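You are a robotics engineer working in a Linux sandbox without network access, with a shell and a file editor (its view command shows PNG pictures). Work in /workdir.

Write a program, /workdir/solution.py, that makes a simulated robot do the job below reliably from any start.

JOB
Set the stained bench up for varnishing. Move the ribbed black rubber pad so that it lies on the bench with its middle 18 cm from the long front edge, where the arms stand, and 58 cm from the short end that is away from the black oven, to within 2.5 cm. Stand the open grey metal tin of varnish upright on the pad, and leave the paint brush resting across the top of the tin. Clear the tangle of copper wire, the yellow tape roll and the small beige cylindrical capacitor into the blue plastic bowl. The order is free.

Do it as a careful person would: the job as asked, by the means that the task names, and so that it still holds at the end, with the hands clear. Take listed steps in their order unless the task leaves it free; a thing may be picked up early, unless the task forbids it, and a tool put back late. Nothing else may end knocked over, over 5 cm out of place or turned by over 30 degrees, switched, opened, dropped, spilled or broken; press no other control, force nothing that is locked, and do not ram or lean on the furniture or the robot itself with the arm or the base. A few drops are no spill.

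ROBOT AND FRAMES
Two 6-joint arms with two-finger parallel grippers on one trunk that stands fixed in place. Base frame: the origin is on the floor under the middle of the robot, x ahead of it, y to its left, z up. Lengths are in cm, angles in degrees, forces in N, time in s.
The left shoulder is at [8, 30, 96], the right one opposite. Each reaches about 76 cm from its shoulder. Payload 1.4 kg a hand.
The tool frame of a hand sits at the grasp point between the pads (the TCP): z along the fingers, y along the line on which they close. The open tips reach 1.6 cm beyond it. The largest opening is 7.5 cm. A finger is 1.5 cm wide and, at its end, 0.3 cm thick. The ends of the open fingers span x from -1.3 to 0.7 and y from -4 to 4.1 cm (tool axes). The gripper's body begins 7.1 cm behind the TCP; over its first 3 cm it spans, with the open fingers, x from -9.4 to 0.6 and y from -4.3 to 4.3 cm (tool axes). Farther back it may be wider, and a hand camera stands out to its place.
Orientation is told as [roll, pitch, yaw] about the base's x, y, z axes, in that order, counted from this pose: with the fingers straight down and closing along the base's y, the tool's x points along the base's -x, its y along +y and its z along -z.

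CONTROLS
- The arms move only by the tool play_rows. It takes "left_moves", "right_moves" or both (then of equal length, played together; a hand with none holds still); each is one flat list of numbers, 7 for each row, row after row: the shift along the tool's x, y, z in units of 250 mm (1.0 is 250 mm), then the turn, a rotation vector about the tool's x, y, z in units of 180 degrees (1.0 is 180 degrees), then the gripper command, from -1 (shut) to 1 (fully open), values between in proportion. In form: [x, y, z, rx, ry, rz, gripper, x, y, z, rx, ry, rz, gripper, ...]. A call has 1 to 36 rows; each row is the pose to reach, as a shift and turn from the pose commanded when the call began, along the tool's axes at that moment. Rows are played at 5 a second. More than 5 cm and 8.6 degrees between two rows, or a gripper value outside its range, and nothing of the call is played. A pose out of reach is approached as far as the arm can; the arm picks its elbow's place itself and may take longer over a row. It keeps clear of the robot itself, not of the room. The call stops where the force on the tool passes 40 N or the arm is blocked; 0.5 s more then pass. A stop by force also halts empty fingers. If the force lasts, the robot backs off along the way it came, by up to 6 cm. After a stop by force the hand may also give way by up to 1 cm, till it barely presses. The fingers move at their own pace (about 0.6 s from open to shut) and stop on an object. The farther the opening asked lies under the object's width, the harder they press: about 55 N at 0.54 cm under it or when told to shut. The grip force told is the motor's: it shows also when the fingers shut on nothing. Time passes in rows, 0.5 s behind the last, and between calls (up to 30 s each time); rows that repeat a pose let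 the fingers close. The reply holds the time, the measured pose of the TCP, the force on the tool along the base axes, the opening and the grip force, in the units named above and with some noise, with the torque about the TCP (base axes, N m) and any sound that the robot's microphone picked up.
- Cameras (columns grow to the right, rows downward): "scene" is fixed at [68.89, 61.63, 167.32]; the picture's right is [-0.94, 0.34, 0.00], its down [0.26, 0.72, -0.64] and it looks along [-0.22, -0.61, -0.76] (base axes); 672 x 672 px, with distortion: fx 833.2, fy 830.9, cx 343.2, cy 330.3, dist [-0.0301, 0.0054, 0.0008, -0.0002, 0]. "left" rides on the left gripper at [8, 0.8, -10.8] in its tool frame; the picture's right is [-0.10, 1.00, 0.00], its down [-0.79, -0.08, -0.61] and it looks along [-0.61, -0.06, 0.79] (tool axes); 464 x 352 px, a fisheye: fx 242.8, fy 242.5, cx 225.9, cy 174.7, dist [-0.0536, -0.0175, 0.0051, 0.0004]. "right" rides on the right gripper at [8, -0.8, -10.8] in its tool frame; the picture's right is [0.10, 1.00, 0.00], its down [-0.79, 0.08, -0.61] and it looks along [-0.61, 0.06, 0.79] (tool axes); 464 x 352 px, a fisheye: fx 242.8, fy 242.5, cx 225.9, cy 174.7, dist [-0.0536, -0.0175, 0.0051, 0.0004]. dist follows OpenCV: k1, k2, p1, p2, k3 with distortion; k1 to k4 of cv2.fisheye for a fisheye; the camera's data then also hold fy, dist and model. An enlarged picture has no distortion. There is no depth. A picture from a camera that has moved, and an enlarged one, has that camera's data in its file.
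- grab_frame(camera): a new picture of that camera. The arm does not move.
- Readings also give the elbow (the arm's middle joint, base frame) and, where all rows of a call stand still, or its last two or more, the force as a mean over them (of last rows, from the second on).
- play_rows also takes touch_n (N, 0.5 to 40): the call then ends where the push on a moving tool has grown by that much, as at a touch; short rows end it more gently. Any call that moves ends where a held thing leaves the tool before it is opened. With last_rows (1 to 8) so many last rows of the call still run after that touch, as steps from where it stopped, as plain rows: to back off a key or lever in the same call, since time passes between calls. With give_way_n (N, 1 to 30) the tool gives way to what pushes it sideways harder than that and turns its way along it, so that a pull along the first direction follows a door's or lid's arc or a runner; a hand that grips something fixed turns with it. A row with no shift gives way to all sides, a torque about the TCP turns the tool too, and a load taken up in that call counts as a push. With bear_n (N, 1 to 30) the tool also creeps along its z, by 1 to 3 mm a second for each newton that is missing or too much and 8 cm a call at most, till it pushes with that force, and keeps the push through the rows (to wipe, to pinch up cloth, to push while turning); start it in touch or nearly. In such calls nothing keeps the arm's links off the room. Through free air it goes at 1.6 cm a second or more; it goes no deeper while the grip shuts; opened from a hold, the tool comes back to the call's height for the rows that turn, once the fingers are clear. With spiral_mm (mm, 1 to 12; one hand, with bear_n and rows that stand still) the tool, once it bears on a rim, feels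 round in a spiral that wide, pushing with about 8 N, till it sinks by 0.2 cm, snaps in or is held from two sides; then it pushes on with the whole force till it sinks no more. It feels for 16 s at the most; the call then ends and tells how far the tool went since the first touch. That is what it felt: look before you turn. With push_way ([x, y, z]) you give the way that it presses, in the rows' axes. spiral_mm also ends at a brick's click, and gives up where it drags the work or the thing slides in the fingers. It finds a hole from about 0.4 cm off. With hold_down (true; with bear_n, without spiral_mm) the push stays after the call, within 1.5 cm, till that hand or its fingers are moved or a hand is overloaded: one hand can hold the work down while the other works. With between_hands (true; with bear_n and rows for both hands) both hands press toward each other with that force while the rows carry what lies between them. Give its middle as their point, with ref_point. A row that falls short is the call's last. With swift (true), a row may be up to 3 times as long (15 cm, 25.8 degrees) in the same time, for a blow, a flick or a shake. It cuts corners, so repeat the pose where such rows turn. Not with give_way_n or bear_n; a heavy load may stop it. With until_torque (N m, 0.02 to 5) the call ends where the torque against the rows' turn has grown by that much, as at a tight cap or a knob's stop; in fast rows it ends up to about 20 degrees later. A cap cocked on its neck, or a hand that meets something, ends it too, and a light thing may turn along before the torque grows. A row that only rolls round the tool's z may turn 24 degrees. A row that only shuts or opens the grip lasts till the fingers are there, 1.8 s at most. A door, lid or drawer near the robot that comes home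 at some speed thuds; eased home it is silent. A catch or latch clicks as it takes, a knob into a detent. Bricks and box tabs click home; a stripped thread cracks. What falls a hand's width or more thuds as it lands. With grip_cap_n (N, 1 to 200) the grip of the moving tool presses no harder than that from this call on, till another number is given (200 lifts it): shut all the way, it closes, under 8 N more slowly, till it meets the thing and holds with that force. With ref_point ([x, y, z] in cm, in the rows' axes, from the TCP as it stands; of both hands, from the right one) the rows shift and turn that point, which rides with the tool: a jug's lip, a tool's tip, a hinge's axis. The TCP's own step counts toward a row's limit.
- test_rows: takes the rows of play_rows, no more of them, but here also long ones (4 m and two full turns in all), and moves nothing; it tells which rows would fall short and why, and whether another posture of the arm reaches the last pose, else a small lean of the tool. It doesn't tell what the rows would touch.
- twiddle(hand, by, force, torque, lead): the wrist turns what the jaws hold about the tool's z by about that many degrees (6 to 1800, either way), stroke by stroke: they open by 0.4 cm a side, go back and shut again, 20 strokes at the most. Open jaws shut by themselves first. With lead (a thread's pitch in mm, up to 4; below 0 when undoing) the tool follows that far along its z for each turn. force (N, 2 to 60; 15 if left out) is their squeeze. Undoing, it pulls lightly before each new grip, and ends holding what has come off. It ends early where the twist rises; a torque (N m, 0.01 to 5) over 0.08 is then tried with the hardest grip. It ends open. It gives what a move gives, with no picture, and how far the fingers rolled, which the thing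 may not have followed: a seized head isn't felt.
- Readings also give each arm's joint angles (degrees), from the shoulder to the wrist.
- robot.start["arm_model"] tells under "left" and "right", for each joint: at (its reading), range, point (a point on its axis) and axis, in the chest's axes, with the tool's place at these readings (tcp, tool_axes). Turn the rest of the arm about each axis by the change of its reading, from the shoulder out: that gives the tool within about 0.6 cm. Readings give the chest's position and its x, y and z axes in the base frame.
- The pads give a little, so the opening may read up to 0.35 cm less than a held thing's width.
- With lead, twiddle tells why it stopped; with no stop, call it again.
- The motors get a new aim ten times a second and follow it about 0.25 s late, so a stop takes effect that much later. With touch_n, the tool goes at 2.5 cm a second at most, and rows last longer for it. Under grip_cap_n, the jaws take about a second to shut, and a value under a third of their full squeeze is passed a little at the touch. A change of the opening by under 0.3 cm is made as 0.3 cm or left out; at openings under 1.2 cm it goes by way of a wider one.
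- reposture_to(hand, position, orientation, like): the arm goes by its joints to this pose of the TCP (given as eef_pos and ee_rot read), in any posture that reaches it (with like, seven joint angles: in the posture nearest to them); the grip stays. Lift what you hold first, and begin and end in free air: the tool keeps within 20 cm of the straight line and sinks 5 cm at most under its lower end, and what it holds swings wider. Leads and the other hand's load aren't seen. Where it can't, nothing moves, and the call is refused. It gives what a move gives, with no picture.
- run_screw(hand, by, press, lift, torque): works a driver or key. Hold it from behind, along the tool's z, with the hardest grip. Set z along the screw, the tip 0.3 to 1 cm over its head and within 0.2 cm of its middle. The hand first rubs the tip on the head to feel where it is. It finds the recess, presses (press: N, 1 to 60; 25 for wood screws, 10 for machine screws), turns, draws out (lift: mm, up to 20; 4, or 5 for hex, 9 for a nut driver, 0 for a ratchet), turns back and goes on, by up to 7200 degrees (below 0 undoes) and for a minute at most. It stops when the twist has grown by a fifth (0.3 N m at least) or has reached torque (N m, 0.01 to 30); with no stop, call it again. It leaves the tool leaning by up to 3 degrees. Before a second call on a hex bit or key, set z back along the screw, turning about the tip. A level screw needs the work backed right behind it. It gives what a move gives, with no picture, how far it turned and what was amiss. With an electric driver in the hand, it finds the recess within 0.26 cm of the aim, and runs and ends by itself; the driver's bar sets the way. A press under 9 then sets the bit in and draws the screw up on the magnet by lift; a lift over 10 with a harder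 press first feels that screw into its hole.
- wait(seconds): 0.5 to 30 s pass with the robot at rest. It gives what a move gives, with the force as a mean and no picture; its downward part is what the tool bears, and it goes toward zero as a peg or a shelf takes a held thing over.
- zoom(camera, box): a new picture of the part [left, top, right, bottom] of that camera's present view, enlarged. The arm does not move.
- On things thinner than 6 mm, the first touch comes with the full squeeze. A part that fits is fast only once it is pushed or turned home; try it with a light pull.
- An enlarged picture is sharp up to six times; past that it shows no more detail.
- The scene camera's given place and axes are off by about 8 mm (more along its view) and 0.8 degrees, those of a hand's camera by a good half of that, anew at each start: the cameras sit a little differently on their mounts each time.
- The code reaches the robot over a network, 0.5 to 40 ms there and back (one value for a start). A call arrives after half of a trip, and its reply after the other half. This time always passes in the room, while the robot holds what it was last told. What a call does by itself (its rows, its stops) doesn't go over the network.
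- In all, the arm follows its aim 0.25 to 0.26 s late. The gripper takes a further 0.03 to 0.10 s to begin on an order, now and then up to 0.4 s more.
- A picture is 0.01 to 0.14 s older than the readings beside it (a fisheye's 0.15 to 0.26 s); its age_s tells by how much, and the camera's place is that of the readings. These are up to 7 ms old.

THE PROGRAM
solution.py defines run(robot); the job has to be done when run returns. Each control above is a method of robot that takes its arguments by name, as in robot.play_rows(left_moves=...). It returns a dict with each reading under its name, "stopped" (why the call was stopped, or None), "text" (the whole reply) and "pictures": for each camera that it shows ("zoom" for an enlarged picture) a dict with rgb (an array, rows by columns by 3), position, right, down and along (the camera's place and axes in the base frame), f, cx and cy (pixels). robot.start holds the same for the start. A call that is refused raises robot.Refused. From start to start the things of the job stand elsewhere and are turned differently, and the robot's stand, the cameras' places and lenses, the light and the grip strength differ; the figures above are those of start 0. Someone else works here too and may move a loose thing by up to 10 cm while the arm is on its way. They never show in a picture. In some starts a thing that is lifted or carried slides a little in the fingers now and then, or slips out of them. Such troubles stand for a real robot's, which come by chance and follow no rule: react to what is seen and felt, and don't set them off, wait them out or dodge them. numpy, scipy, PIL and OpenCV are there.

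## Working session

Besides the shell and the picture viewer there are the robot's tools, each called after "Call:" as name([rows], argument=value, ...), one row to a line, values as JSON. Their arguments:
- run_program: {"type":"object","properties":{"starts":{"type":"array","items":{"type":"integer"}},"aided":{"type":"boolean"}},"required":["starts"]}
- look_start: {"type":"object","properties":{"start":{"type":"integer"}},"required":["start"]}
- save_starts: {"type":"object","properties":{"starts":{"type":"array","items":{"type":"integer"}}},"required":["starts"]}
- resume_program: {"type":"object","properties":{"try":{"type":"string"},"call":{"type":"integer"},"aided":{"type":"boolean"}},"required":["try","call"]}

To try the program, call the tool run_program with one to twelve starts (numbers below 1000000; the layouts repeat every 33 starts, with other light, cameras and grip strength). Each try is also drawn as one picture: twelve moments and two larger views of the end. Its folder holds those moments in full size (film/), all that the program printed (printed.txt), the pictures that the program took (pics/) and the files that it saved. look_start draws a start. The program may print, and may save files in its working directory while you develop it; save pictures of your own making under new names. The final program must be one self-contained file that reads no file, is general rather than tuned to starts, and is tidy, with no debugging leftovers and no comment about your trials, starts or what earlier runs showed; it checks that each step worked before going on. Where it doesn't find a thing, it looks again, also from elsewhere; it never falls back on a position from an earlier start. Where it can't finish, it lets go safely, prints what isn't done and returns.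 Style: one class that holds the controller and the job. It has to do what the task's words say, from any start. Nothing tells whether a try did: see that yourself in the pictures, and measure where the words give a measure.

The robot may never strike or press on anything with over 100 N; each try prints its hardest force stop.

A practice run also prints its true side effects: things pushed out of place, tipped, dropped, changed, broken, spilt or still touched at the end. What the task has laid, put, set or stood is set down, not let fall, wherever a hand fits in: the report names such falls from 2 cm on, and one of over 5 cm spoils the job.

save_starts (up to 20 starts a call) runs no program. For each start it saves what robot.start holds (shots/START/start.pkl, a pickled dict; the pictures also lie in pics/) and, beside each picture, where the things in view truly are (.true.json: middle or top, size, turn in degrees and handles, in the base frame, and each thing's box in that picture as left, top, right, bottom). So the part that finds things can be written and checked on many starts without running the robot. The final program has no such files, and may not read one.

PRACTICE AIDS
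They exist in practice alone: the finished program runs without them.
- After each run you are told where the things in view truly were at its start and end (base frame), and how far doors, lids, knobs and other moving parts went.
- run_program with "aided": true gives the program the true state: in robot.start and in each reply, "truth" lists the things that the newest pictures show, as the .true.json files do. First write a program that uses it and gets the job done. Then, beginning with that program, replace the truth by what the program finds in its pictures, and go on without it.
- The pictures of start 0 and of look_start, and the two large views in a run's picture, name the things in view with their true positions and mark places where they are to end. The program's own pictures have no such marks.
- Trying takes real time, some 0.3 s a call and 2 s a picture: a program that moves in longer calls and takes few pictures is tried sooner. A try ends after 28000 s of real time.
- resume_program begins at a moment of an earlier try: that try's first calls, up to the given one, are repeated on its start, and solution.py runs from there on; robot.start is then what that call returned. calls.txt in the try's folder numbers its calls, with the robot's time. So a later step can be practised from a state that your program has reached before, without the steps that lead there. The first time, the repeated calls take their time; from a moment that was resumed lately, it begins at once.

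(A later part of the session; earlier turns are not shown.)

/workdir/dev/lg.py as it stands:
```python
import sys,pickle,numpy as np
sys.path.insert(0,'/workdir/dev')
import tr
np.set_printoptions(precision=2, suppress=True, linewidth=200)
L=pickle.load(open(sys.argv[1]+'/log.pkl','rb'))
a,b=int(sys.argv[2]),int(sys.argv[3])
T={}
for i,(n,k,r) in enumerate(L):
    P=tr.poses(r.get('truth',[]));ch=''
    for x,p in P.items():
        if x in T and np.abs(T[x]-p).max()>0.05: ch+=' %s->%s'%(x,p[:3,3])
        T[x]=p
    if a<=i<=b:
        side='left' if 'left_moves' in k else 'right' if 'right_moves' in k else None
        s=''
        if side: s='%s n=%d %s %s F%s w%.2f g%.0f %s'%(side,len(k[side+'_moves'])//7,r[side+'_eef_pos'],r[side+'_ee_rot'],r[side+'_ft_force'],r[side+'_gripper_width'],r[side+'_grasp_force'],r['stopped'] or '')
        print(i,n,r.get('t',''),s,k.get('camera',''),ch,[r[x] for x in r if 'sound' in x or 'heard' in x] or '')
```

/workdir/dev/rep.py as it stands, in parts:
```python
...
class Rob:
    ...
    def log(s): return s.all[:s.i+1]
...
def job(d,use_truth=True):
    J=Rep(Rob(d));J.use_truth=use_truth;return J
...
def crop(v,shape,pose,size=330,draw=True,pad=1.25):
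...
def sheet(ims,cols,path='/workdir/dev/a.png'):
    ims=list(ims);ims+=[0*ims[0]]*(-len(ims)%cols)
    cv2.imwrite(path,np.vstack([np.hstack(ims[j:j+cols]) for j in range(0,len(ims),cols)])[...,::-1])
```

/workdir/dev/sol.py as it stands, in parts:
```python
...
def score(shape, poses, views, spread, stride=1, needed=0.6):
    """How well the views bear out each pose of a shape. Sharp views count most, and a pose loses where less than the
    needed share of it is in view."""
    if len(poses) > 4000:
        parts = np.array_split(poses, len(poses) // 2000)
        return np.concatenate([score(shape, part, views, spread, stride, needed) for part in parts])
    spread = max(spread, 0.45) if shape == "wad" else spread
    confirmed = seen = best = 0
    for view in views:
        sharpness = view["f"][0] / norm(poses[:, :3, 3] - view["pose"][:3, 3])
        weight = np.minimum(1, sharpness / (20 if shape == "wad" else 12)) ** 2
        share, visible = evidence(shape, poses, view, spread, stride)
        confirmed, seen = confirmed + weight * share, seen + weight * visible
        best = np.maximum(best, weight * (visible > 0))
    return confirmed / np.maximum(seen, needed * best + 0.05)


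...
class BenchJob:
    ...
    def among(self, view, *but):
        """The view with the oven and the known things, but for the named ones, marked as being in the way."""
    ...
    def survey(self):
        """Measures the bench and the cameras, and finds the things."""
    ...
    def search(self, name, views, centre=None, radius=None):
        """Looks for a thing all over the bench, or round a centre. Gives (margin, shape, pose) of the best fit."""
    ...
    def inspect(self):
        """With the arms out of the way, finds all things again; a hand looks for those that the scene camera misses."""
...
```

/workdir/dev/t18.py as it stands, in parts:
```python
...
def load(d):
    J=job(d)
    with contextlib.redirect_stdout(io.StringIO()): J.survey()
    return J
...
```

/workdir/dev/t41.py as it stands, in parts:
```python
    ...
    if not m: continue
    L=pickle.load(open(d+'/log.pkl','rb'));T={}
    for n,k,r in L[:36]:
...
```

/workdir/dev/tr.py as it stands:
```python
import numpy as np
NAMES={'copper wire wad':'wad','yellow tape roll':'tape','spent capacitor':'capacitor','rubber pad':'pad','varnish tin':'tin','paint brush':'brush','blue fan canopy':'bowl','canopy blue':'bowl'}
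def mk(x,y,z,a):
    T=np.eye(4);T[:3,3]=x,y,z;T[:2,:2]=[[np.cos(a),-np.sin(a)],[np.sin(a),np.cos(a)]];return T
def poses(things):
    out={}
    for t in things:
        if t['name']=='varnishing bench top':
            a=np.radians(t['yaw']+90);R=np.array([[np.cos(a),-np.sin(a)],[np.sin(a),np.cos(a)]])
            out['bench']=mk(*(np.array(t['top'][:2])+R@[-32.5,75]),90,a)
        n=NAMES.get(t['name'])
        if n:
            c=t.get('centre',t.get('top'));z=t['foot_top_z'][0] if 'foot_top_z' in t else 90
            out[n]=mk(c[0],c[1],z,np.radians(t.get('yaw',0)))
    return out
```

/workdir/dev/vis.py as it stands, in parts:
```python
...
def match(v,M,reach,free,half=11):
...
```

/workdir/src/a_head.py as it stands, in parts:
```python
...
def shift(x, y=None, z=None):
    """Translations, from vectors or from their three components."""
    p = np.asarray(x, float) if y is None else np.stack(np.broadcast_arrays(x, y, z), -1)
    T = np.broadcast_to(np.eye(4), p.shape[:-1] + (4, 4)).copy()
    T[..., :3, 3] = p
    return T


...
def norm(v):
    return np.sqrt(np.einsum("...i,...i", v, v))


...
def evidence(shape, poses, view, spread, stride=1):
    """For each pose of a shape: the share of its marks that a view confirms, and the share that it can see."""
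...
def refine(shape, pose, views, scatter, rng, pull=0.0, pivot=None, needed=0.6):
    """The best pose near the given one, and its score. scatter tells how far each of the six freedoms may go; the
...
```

```bash
cd /workdir && python3 dev/t41.py 030; for r in runs/030*; do echo "== $r $(grep 'bench [TF]' $r/out.txt | awk '{printf "%s%s/%s/%s/%s ", substr($3,1,1),$4,$6,$8,$10}')"; grep "NOT REG\|MISSING\|Setback" $r/out.txt; grep "search" $r/out.txt | awk '{printf "%s %s ", substr($3,1,3),$4}'; echo; grep "^   [a-z]" $r/out.txt | tr -s ' ' | tr '\n' ';' | sed 's/ 0\. \]/]/g'; echo; done
```

```text
030_start216 local goal err -0.17  0.35  scale -0.15% -> -0.08  rest  0.43  yaw 0.92 [ 70. -66. 176.]
/030_start53 local goal err -0.38  0.13  scale  0.08% ->  0.05  rest  0.08  yaw 1.06 [ 32. -62. 159.]
/030_start64 local goal err -0.25  0.32  scale  1.16% ->  0.67  rest -0.35  yaw 0.71 [  3.  46. 173.]
/030_start70 local goal err -0.15 -0.08  scale -0.01% -> -0.00  rest -0.07  yaw 0.26 [ 25. -65. 151.]
/030_start74 local goal err  0.01 -0.61  scale -2.01% -> -1.17  rest  0.56  yaw 0.32 [ 21. -55. 162.]
/030_start75 local goal err -0.09 -0.56  scale  0.38% ->  0.22  rest -0.78  yaw -0.08 [ 38.  61. 162.]
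/030_start78 local goal err -0.16  0.09  scale  0.09% ->  0.05  rest  0.04  yaw 0.92 [ 19.  52. 174.]
/030_start96 local goal err -0.12 -0.77  scale -0.55% -> -0.32  rest -0.45  yaw -0.34 [ 23. -56. 165.]
[-0.16 -0.14 -0.07 -0.07] [0.11 0.41 0.49 0.42]
== runs/030_start216 T-1/-2.2/2.1/1.6 T-1/-2.2/2.1/1.6 T-1/-2.1/2.0/1.6 T-1/-2.1/2.0/1.7 T-1/-2.2/2.0/1.6 T-1/-2.2/2.0/1.5 T-1/-2.2/2.0/1.5 T-1/-2.2/2.0/1.6 T-1/-0.2/-0.3/0.5 
bow 0.34 tap 0.36 tin 0.23 pad 0.20 bru 0.20 wad 0.95 cap 0.28 
 bowl [ 0.33 -0.37] ; tape [ 0.14 -0.33] ; tin [ 0.08 -0.31] ; pad [ 0.11 -0.15] 180; brush [-0.71 -0.34] 0; wad [ 0.26 -0.7] 168; capacitor [ 0.05 -0.28] ;
== runs/030_start53 F-1/-0.5/-5.5/0.6 F-1/-0.5/-5.5/0.6 T-1/0.3/-5.7/0.7 T-1/0.3/-5.7/0.9 T-1/0.3/-5.6/0.9 T-1/0.1/-5.5/0.7 T-1/-0.2/-5.6/0.2 T-1/-0.2/-5.6/0.1 T-1/0.1/-0.8/0.5 
bow -0.49 tap -0.50 tin 0.29 pad 0.11 bru 0.24 wad 0.95 cap 0.34 bow 0.26 tap 0.34 pad 0.21 
 bowl [ 1.08 -0.55] ; tape [ 0.7 -0.95] ; tin [ 0.65 -0.59] ; pad [ 0.72 -0.38] 1; brush [-0.08 -1.28] 1; wad [ 0.68 -0.68] 344; capacitor [ 0.46 -0.84] ;
== runs/030_start64 F-1/-1.3/-20.7/0.4 F-1/-1.4/-20.7/0.5 F-1/-0.1/-21.9/0.3 T-1/-0.2/-0.9/0.2 T-1/-0.2/-0.7/0.3 T-1/-0.2/-0.7/0.3 T-1/-0.2/-0.7/0.3 T-1/-0.2/-0.7/0.4 T-1/-0.1/0.1/0.5 
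bow 0.28 tap 0.37 tin 0.25 pad 0.29 bru 0.24 wad 0.88 cap 0.20 
 bowl [ 0.6 -0.24] ; tape [ 0.26 -0.05] ; tin [0.27 0.08] ; pad [0.29 0.02] 1; brush [-0.42 0.21] 0; wad [ 0.12 -0.27] 179; capacitor [ 0.29 -0.18] ;
== runs/030_start70 F-1/0.7/3.0/-0.4 F-1/0.7/3.0/-0.4 T-1/0.7/2.8/-0.4 T-1/0.8/2.7/-0.9 T-1/0.6/2.8/-1.2 T-1/1.5/2.9/-0.1 T-1/1.3/3.0/-0.3 T-1/1.3/3.0/-0.3 T-1/-0.0/0.5/-0.2 
bow -0.03 tap 0.37 tin 0.26 pad 0.27 bru 0.16 wad 0.95 cap 0.37 bow 0.22 bru 0.15 
 bowl [0.19 0.5] ; tape [0.11 0.5] ; tin [0.15 0.41] ; pad [0.04 0.6] 0; brush [-0.33 0.51] 359; wad [0.1 0.68] 19; capacitor [0.22 0.44] ;
== runs/030_start74 F-1/-2.8/-0.4/0.5 F-1/-2.7/-0.4/0.7 T-1/-2.1/-0.7/0.7 T-1/-2.1/-0.6/0.7 T-1/-2.2/-0.5/0.7 T-1/-2.1/-0.6/0.8 T-1/-2.1/-0.5/0.8 T-1/-2.1/-0.5/0.8 T-1/0.4/-1.0/0.3 
bow 0.08 tap 0.34 tin 0.25 pad 0.29 bru 0.20 wad 0.91 cap 0.40 
 bowl [0.53 0.06] ; tape [ 0.53 -0.26] ; tin [ 0.29 -0.34] ; pad [ 0.38 -0.03] 2; brush [ 0.36 -1.13] 0; wad [ 0.78 -0.26] 340; capacitor [ 0.66 -0.42] ;
== runs/030_start75 F-1/2.6/-11.0/0.4 F-1/2.6/-11.0/0.4 F-1/2.6/-2.7/0.3 T-1/2.6/-2.2/0.3 T-1/2.5/-2.2/0.3 T-1/2.5/-2.2/0.3 T-1/2.5/-2.2/0.3 T-1/2.5/-2.2/0.3 T-1/0.5/-1.0/-0.2 
bow 0.15 tap 0.36 tin 0.26 pad 0.29 bru 0.24 wad 0.95 cap 0.06 cap 0.02 
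 bowl [ 0.71 -0.63] ; tape [ 0.6 -0.56] ; tin [ 0.55 -0.65] ; pad [ 0.45 -0.65] 179; brush [ 0.72 -0.14 0.1 ] 0; wad [ 0.54 -0.37] 199; capacitor [ 0.68 -0.45] ;
== runs/030_start78 F-1/-5.6/-6.3/1.0 F-1/-0.2/-10.8/0.9 T-1/0.6/0.2/0.6 T-1/0.6/0.2/0.8 T-1/0.6/0.2/0.8 T-1/0.5/0.2/0.7 T-1/0.5/0.2/0.7 T-1/0.5/0.2/0.8 T-1/0.1/0.4/0.5 
bow 0.29 tap 0.37 tin 0.22 pad 0.30 bru 0.24 wad 0.94 cap 0.10 cap 0.11 
 bowl [0.83 0.47] ; tape [0.45 0.49] ; tin [0.34 0.58] ; pad [0.27 0.79] 181; brush [-0.42 0.54] 1; wad [0.74 0.4] 345; capacitor [0.49 0.37] ;
== runs/030_start96 F-1/-1.0/-2.4/-1.5 F-1/-1.0/-2.4/-1.5 T-1/0.3/-3.4/0.0 T-1/0.3/-3.0/-0.3 T-1/0.3/-2.9/-0.4 T-1/0.3/-2.9/-0.5 T-1/0.3/-3.0/-0.5 T-1/0.3/-2.9/-0.6 T-1/0.2/-0.2/-0.3 
bow 0.16 tap 0.33 tin 0.24 pad 0.28 bru 0.18 wad 0.95 cap 0.32 
 bowl [0.22 0.54] ; tape [0.32 0.59] ; tin [0.27 0.24] ; pad [-0.09 0.32] 179; brush [0.57 0.4 0.1 ] 0; wad [0.37 0.68] 9; capacitor [0.33 0.47] ;
```

```bash
cd /workdir && sed -n '/PLAN brush/,/#387 Setback/p' runs/026_start216/out.txt | cut -c1-150 | tail -12; python3 dev/lg.py runs/026_start216 380 388 | cut -c1-170; echo; sed -n '/PLAN tin/,$p' runs/026_start205/out.txt | grep -v "settle\|search\|^   " | cut -c1-130 | head -24; echo; grep -n "capacitor" runs/026_start217/out.txt | cut -c1-130 | head -14
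```

```text
#439 track brush 0.24 0.29 terr [-0.75 -0.15  0.3 ]
#439 INSPECT
goal err [-0.22 21.    0.  ] length 94.5
   bowl [ 0.19 -0.42  0.  ] 
   tape cleared
   tin [-0.18 -0.31  0.  ] 
   pad [-0.17 -0.27  0.  ] 0
   brush [-0.79 -0.2   0.3 ] 1
   wad cleared
   capacitor cleared
The bench is set up for varnishing.
cpu 138 calls 451
380 play_rows 616.4 right n=1 [61.74, -3.01, 92.58] [8.5, -44.6, -5.8] F[-3.3, -1.0, 1.1] w7.51 g0    
381 play_rows 617.2 right n=1 [61.67, -3.05, 92.55] [8.4, -44.3, -5.8] F[-6.6, -2.8, 0.1] w7.49 g0    
382 play_rows 617.9 right n=1 [61.44, -3.16, 92.53] [8.2, -43.6, -5.5] F[-12.7, -7.3, -2.3] w7.51 g0    
383 play_rows 620.2 right n=7 [61.37, -3.47, 92.41] [7.1, -43.0, -5.2] F[-8.5, -3.8, 1.2] w5.06 g54    brush->[59.5 -3.4 90. ] 
384 play_rows 622.5 right n=9 [60.59, -3.92, 93.77] [5.5, -41.1, -4.1] F[-6.5, -3.0, -2.4] w5.06 g54    brush->[58.7 -3.8 91. ] 
385 play_rows 623.2 right n=1 [61.15, -3.57, 95.03] [6.9, -42.6, -5.0] F[-8.4, -5.5, -3.8] w5.17 g0    brush->[59.2 -3.6 89.8] 
386 wait 624.3    brush->[59.2 -3.5 90. ] 
387 grab_frame   right  
388 play_rows 626.5 right n=4 [61.31, -3.49, 94.64] [7.0, -42.8, -5.1] F[-0.3, 0.9, -0.8] w2.00 g0    

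#179 PLAN tin pad ()  0.0s
#179 PLAN tin pad ('brush',)  0.0s
#179 PLAN tin bench ()  0.0s
#179 PLAN tin bench ()  0.0s
#179 PLAN tin bench ()  0.0s
#179 Setback: no hand can take the tin to its place
#182 INSPECT
#195 look right cam [ 50. -37. 123.] 24/25  err [-0.37 -0.29  0.36] [-0.65 -0.57 -2.22]
#195 in bowl {'wad', 'tape', 'capacitor'}
goal err [-0.1   0.33  0.  ] length 94.5
#195 PLAN tin pad () 10.0 left at [-2.51 -3.57  7.07] lean 72 q [-22.  67.  33.  10.  16.   6.] spare 0.7 0.0s
#200 look left cam [59. 12. 98.] 0/0 NOT REGISTERED err [ 0.1   0.84 -0.61] [-0.77  0.22 -1.14]
#200 track tin 0.07 0.20 terr [0.17 0.03 0.  ]
#204 look left cam [60. 10. 96.] 0/0 NOT REGISTERED err [ 0.08  0.84 -0.54] [-0.77  0.22 -1.14]
#204 track tin 0.00 0.22 terr [0.17 0.04 0.  ]
#215 look left cam [61.  9. 94.] 0/0 NOT REGISTERED err [ 0.08  0.84 -0.54] [-0.77  0.22 -1.14]
#215 fit_held 1.6002057068645814 [-0.59 -0.18  1.3 ] [-1.04 -8.94  0.34]
#215 place 2.3 [ 53.16 -12.42  95.05] lean 63 tilt 0 low 91.4 room 4.3
#220 look left cam [41. -5. 99.] 15/15  err [-0.32  0.65 -0.87] [ 1.6   0.49 -1.32]
#221 fit_held 0 [0. 0. 0.] [0. 0. 0.]
#232 look left cam [ 40.  -3. 102.] 0/0 NOT REGISTERED err [-0.28  0.65 -0.99] [ 1.6   0.49 -1.32]
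#232 track tin 0.00 0.24 terr [-0.3   0.31  0.  ]
#232 PLAN brush tin () 1.8 right at [ 3.78 -0.    1.89] lean 37 q [51. 46. 59. 40. 12. 18.] spare 3.9 0.8s
#237 look right cam [ 30.   6. 101.] 89/90  err [ 0.08 -0.03 -0.36] [-1.35 -0.02 -2.74]

9:#13 search capacitor 0.12 capacitor [37.81 10.33 90.  ] 1.4s
28:#39 search capacitor -0.04 capacitor [38.68 11.6  90.  ] 15.3s
36:   capacitor MISSING
91:#134 Setback: the capacitor or its place is not in sight
94:#147 search capacitor 0.06 capacitor [38.66 11.57 90.  ] 1.9s
104:   capacitor [0.66 0.87 0.  ] 
105:#150 PLAN capacitor bowl () 2.7 right at [-0.27 -0.46  4.06] lean 34 q [ 50.  34.  69.  44.  -5. -12.] spare 5.9 7.0s
107:#154 track capacitor 0.04 0.03 terr [0.7  0.87 0.  ]
110:#157 track capacitor 0.03 0.10 terr [0.72 0.89 0.  ]
149:#244 in bowl {'tape', 'capacitor', 'wad'}
157:   capacitor cleared
221:   capacitor cleared
```

```bash
cd /workdir && cat dev/t38.py; grep -h "search capacitor" runs/02[3-9]*/out.txt runs/030*/out.txt | awk '{print $4}' | sort -n | tr '\n' ' '; echo; grep -h "track capacitor" runs/02[3-9]*/out.txt | awk '{print $5}' | sort -n | tr '\n' ' '
```

```text
from t18 import *
import glob
from multiprocessing import Pool
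def go(d):
    J=load(d);out=[];rng=np.random.default_rng(0)
    for m in re.finditer(r'#(\d+) look .*\n#\1 track (\w+) (\S+) (\S+) terr \[(.*)\]',open(d+'/out.txt').read()):
        i,name=int(m[1]),m[2];T=truth_at(J,i);e=np.array(m[5].split(),float)
        if norm(e)>1.5: continue
        J.things={n:(n,shift(e*[1,1,0])@T[n]) for n in THINGS if n in T};v=view_at(J,d,i);P=J.things[name][1];w=J.among(v)
        nul=[]
        for k in range(12):
            a=rng.uniform(0,6.3);Q=shift(np.array([np.cos(a),np.sin(a),0])*(SHAPES[name]['size']+rng.uniform(3,6)))@P;Q[2,3]=90
            if evidence(name,Q[None],w,.14)[1][0]>0.6 and len(nul)<3: nul.append(J.fit(name,name,Q,[w],0.6)[1])
        out.append((name,float(m[4]),nul))
    return out
if __name__=='__main__':
    with Pool(2) as p: R=sum(p.map(go,glob.glob('runs/023*')+['runs/021_start5','runs/021_start7','runs/021_start23']),[])
    for n in THINGS:
        a=[r[1] for r in R if r[0]==n];b=sum([r[2] for r in R if r[0]==n],[])
        if a and b: print(n,len(a),'true',np.percentile(a,[0,5,15,50]),len(b),'null',np.percentile(b,[50,85,95,100]))
-0.04 0.01 0.01 0.02 0.03 0.03 0.04 0.06 0.06 0.06 0.06 0.06 0.06 0.06 0.07 0.08 0.08 0.08 0.08 0.08 0.09 0.09 0.09 0.10 0.10 0.10 0.10 0.11 0.11 0.11 0.12 0.12 0.12 0.12 0.12 0.12 0.13 0.13 0.14 0.15 0.17 0.17 0.17 0.17 0.18 0.18 0.19 0.20 0.21 0.22 0.22 0.23 0.25 0.28 0.28 0.32 0.33 0.34 0.34 0.34 0.37 0.40 
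-0.34 -0.27 -0.05 -0.05 -0.02 -0.00 0.02 0.03 0.04 0.05 0.09 0.10 0.11 0.12 0.13 0.13 0.14 0.14 0.15 0.15 0.15 0.16 0.16 0.16 0.17 0.17 0.17 0.18 0.18 0.18 0.18 0.18 0.18 0.19 0.20 0.20 0.20 0.21 0.21 0.23 0.23 0.24 0.24 0.25 0.26 0.26 0.26 0.27 0.29 0.29 0.30 0.31 0.31 0.32 0.33 0.37 
```

```bash
cd /workdir && cat > dev/t42.py <<'E'
"""cache of survey views, cut down, for the capacitor"""
from t18 import *
import glob,os
from multiprocessing import Pool
def go(d):
    f='/tmp/cap_%s.pkl'%d.split('/')[-1]
    if os.path.exists(f): return
    try:
        J=job(d);J.use_truth=True
        with contextlib.redirect_stdout(io.StringIO()): J.survey()
    except Exception as e: print(d,repr(e));return
    V=[J.among(v,'capacitor') for v in J.views]
    for v in V:
        v['cache']={};v.pop('rays',None);v['colours']=v['colours'].astype(np.float16);v['free']=v['free'].astype(np.float16)
    T=J.robot.truth;off=np.median([(J.things[n][1]-T[n])[:3,3] for n in('tape','tin','pad','bowl')],axis=0)*[1,1,0]
    pickle.dump(dict(views=V,pose=shift(off)@T['capacitor'],bench=J.bench,things=J.things,way=J.way),open(f,'wb'))
if __name__=='__main__':
    D=[d for d in sorted(glob.glob('runs/02[3-9]*')+glob.glob('runs/03*')) if os.path.exists(d+'/log.pkl') and d not in('runs/026_start216','runs/023_start30','runs/023_start32')]
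    with Pool(2,maxtasksperchild=1) as p: p.map(go,D,1)
E
cd /workdir && OMP_NUM_THREADS=1 timeout 570 python3 dev/t42.py; ls /tmp/cap_* | wc -l; du -sh /tmp/cap_* | head -2; df -h /tmp | tail -1
```

```text
29
42M	/tmp/cap_023_start12.pkl
42M	/tmp/cap_023_start14.pkl
/dev/vda        252G  8.2G   73G  11% /
```

```bash
cd /workdir && cat > dev/t43.py <<'E'
from t18 import *
import glob
def get(f):
    D=pickle.load(open(f,'rb'))
    for v in D['views']: v['colours']=v['colours'].astype(np.float32);v['free']=v['free'].astype(np.float32)
    return D
if __name__=='__main__':
    rng=np.random.default_rng(0);R=[]
    for f in sorted(glob.glob('/tmp/cap_*')):
        D=get(f);V=D['views'];P,r=refine('capacitor',D['pose'],V,[.3,.3,0,0,0,0],rng)
        E=[np.r_[evidence('capacitor',P[None],v,.14)] for v in V]
        h=1+np.argmax([e[1]*min(1,40/norm((P-v['pose'])[:3,3])) for e,v in zip(E[1:],V[1:])])
        R.append((r,f[9:-4],[crop(V[0],'capacitor',P,165,False,1.5),crop(V[h],'capacitor',P,165,False,1.5)],['%.2f'%(e[0]/e[1]) for e in E if e[1]>.5]))
    R.sort(key=lambda x:x[0])
    for r in R[:16]: print('%.2f'%r[0],r[1],*r[3])
    sheet(sum([r[2] for r in R[:16]],[]),8)
E
OMP_NUM_THREADS=1 python3 dev/t43.py
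```

```text
0.44 026_start217 0.60 0.40 0.33 0.40 0.39 0.31
0.48 030_start75 0.53 0.54 0.41 0.36
0.49 024_start11 0.52 0.35 0.39 0.53 0.55
0.49 026_start205 0.58 0.49 0.41 0.38 0.37 0.49
0.51 024_start17 0.54 0.45 0.46 0.49 0.52
0.52 025_start207 0.57 0.58 0.48 0.49 0.44
0.55 026_start214 0.64 0.37 0.55 0.41 0.55
0.55 023_start14 0.67 0.45 0.35 0.65 0.59
0.56 026_start213 0.67 0.41 0.50 0.35
0.57 023_start3 0.57 0.61 0.69 0.49 0.59
0.58 026_start218 0.58 0.48 0.62 0.62
0.58 025_start204 0.64 0.53 0.42
0.58 030_start78 0.59 0.57 0.44 0.62 0.67
0.59 023_start2 0.62 0.45
0.61 026_start200 0.61 0.60
0.62 024_start32 0.68 0.58 0.44
```

View /workdir/dev/a.png

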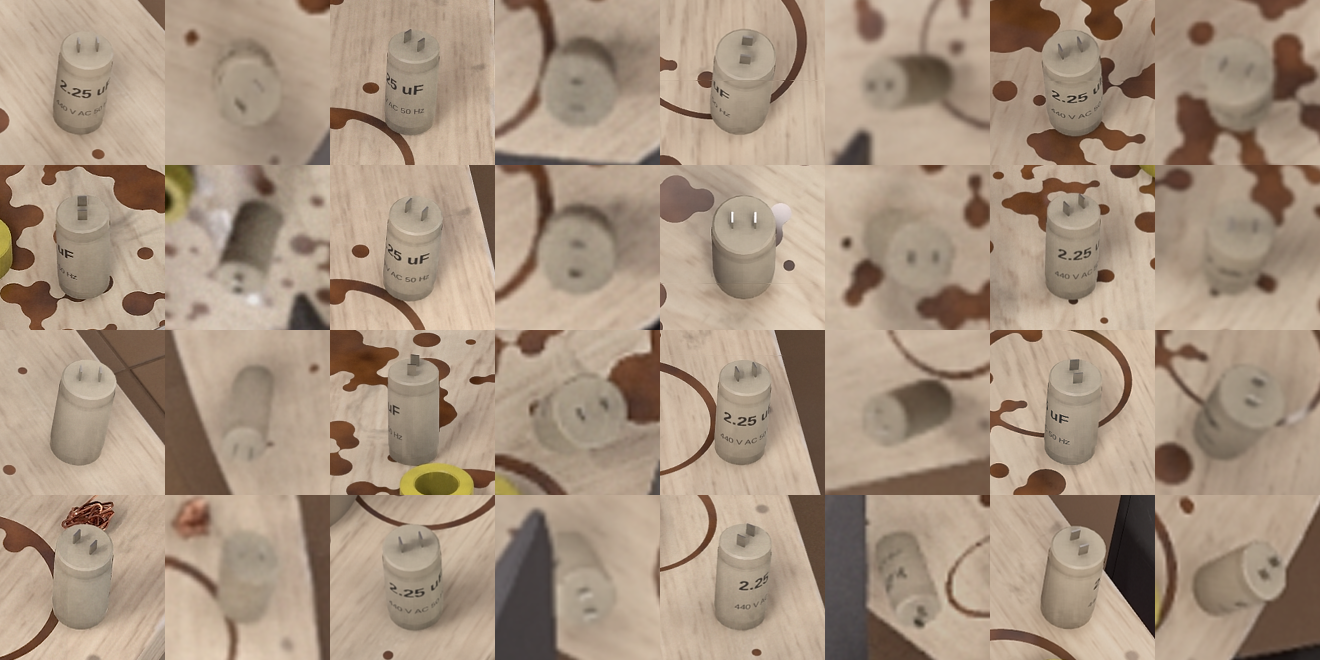

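```bash
cd /workdir && cat > dev/t44.py <<'E'
from t43 import *
import sol,inspect
from multiprocessing import Pool
src=inspect.getsource(sol.score)
def go(f):
    D=get(f);rng=np.random.default_rng(0);out=[]
    J=object.__new__(sol.BenchJob);J.bench,J.way,J.length,J.measured,J.things,J.rng,J.refuted,J.held=D['bench'],D['way'],94.5,True,dict(D['things']),rng,[],None
    for k in (12,20,30):
        exec(src.replace('20 if shape == "wad" else 12',str(k)),vars(sol))
        P,r=sol.refine('capacitor',D['pose'],D['views'],[.3,.3,0,0,0,0],rng)
        J.things.pop('capacitor',None);J.things['x']=('capacitor',P)
        V=[J.among(v) for v in D['views']]
        m,sh,Q=J.search('capacitor',V)
        out+=[r-.47,m]
    print(f[9:-4],np.array(out),sh,flush=True);return out
if __name__=='__main__':
    with Pool(2,maxtasksperchild=1) as p: R=np.array(p.map(go,sorted(glob.glob('/tmp/cap_*')),1))
    print(np.percentile(R,[0,10,50,90,100],axis=0))
E
OMP_NUM_THREADS=1 timeout 575 python3 dev/t44.py > /tmp/t44.txt; tail -5 /tmp/t44.txt; wc -l /tmp/t44.txt
```

```text
030_start64 [ 0.19057365 -0.11780802  0.20662598  0.04422726  0.21250331 -0.06833083] capacitor
030_start70 [0.36078258 0.0803738  0.36763265 0.13974953 0.35726363 0.16993856] capacitor
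030_start74 [0.26455899 0.0376575  0.33224224 0.09286147 0.36151133 0.12217249] capacitor
030_start75 [ 0.01007821  0.04347452  0.03333928 -0.04443983  0.04424961 -0.07354061] capacitor
030_start78 [ 0.11298731  0.14711411  0.11501629 -0.13763926  0.11551656 -0.12633755] capacitor
28 /tmp/t44.txt
```

```bash
cd /workdir && python3 - <<'E'
import re,numpy as np
np.set_printoptions(precision=2,suppress=True)
for l in open('/tmp/t44.txt'):
    m=re.match(r'(\S+) \[(.*)\] (.*)',l)
    if m: print(m[1],np.array(m[2].split(),float),m[3][9:])
E
```

```text
023_start12 [ 0.18 -0.12  0.23 -0.04  0.25 -0.02] 
023_start14 [ 0.08 -0.    0.14 -0.09  0.15 -0.11] 
023_start2 [ 0.12 -0.01  0.14  0.06  0.14 -0.02] 
023_start3 [ 0.1  -0.1   0.1  -0.05  0.1  -0.01] 
024_start11 [ 0.02 -0.19  0.04 -0.18  0.05 -0.16] 
024_start17 [ 0.04 -0.13  0.06 -0.01  0.06 -0.08] 
024_start30 [0.36 0.07 0.36 0.12 0.36 0.14] 
024_start32 [0.15 0.11 0.18 0.12 0.18 0.07] 
025_start202 [ 0.18 -0.13  0.17 -0.1   0.16 -0.09] 
025_start204 [ 0.11  0.04  0.13  0.03  0.14 -0.05] 
025_start207 [ 0.06 -0.13  0.08 -0.08  0.08 -0.07] 
025_start208 [ 0.16 -0.08  0.22 -0.01  0.24  0.02] 
025_start211 [ 0.19  0.11  0.21 -0.05  0.22 -0.03] 
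025_start230 [ 0.18 -0.01  0.19 -0.05  0.19 -0.06] 
026_start200 [ 0.14 -0.05  0.14 -0.05  0.13 -0.06] 
026_start205 [ 0.02 -0.11  0.06 -0.09  0.07 -0.08] 
026_start213 [ 0.09  0.03  0.14 -0.04  0.16 -0.12] 
026_start214 [ 0.08 -0.15  0.12  0.09  0.14 -0.07] 
026_start218 [ 0.11 -0.09  0.11 -0.05  0.12 -0.04] 
026_start217 [-0.03 -0.17  0.02 -0.15  0.05 -0.12] 
026_start263 [ 0.21 -0.13  0.21  0.14  0.21  0.08] 
030_start216 [ 0.15 -0.16  0.2   0.2   0.22 -0.1 ] 
030_start53 [0.25 0.11 0.3  0.11 0.32 0.14] 
030_start64 [ 0.19 -0.12  0.21  0.04  0.21 -0.07] 
030_start70 [0.36 0.08 0.37 0.14 0.36 0.17] 
030_start74 [0.26 0.04 0.33 0.09 0.36 0.12] 
030_start75 [ 0.01  0.04  0.03 -0.04  0.04 -0.07] 
030_start78 [ 0.11  0.15  0.12 -0.14  0.12 -0.13] 
```

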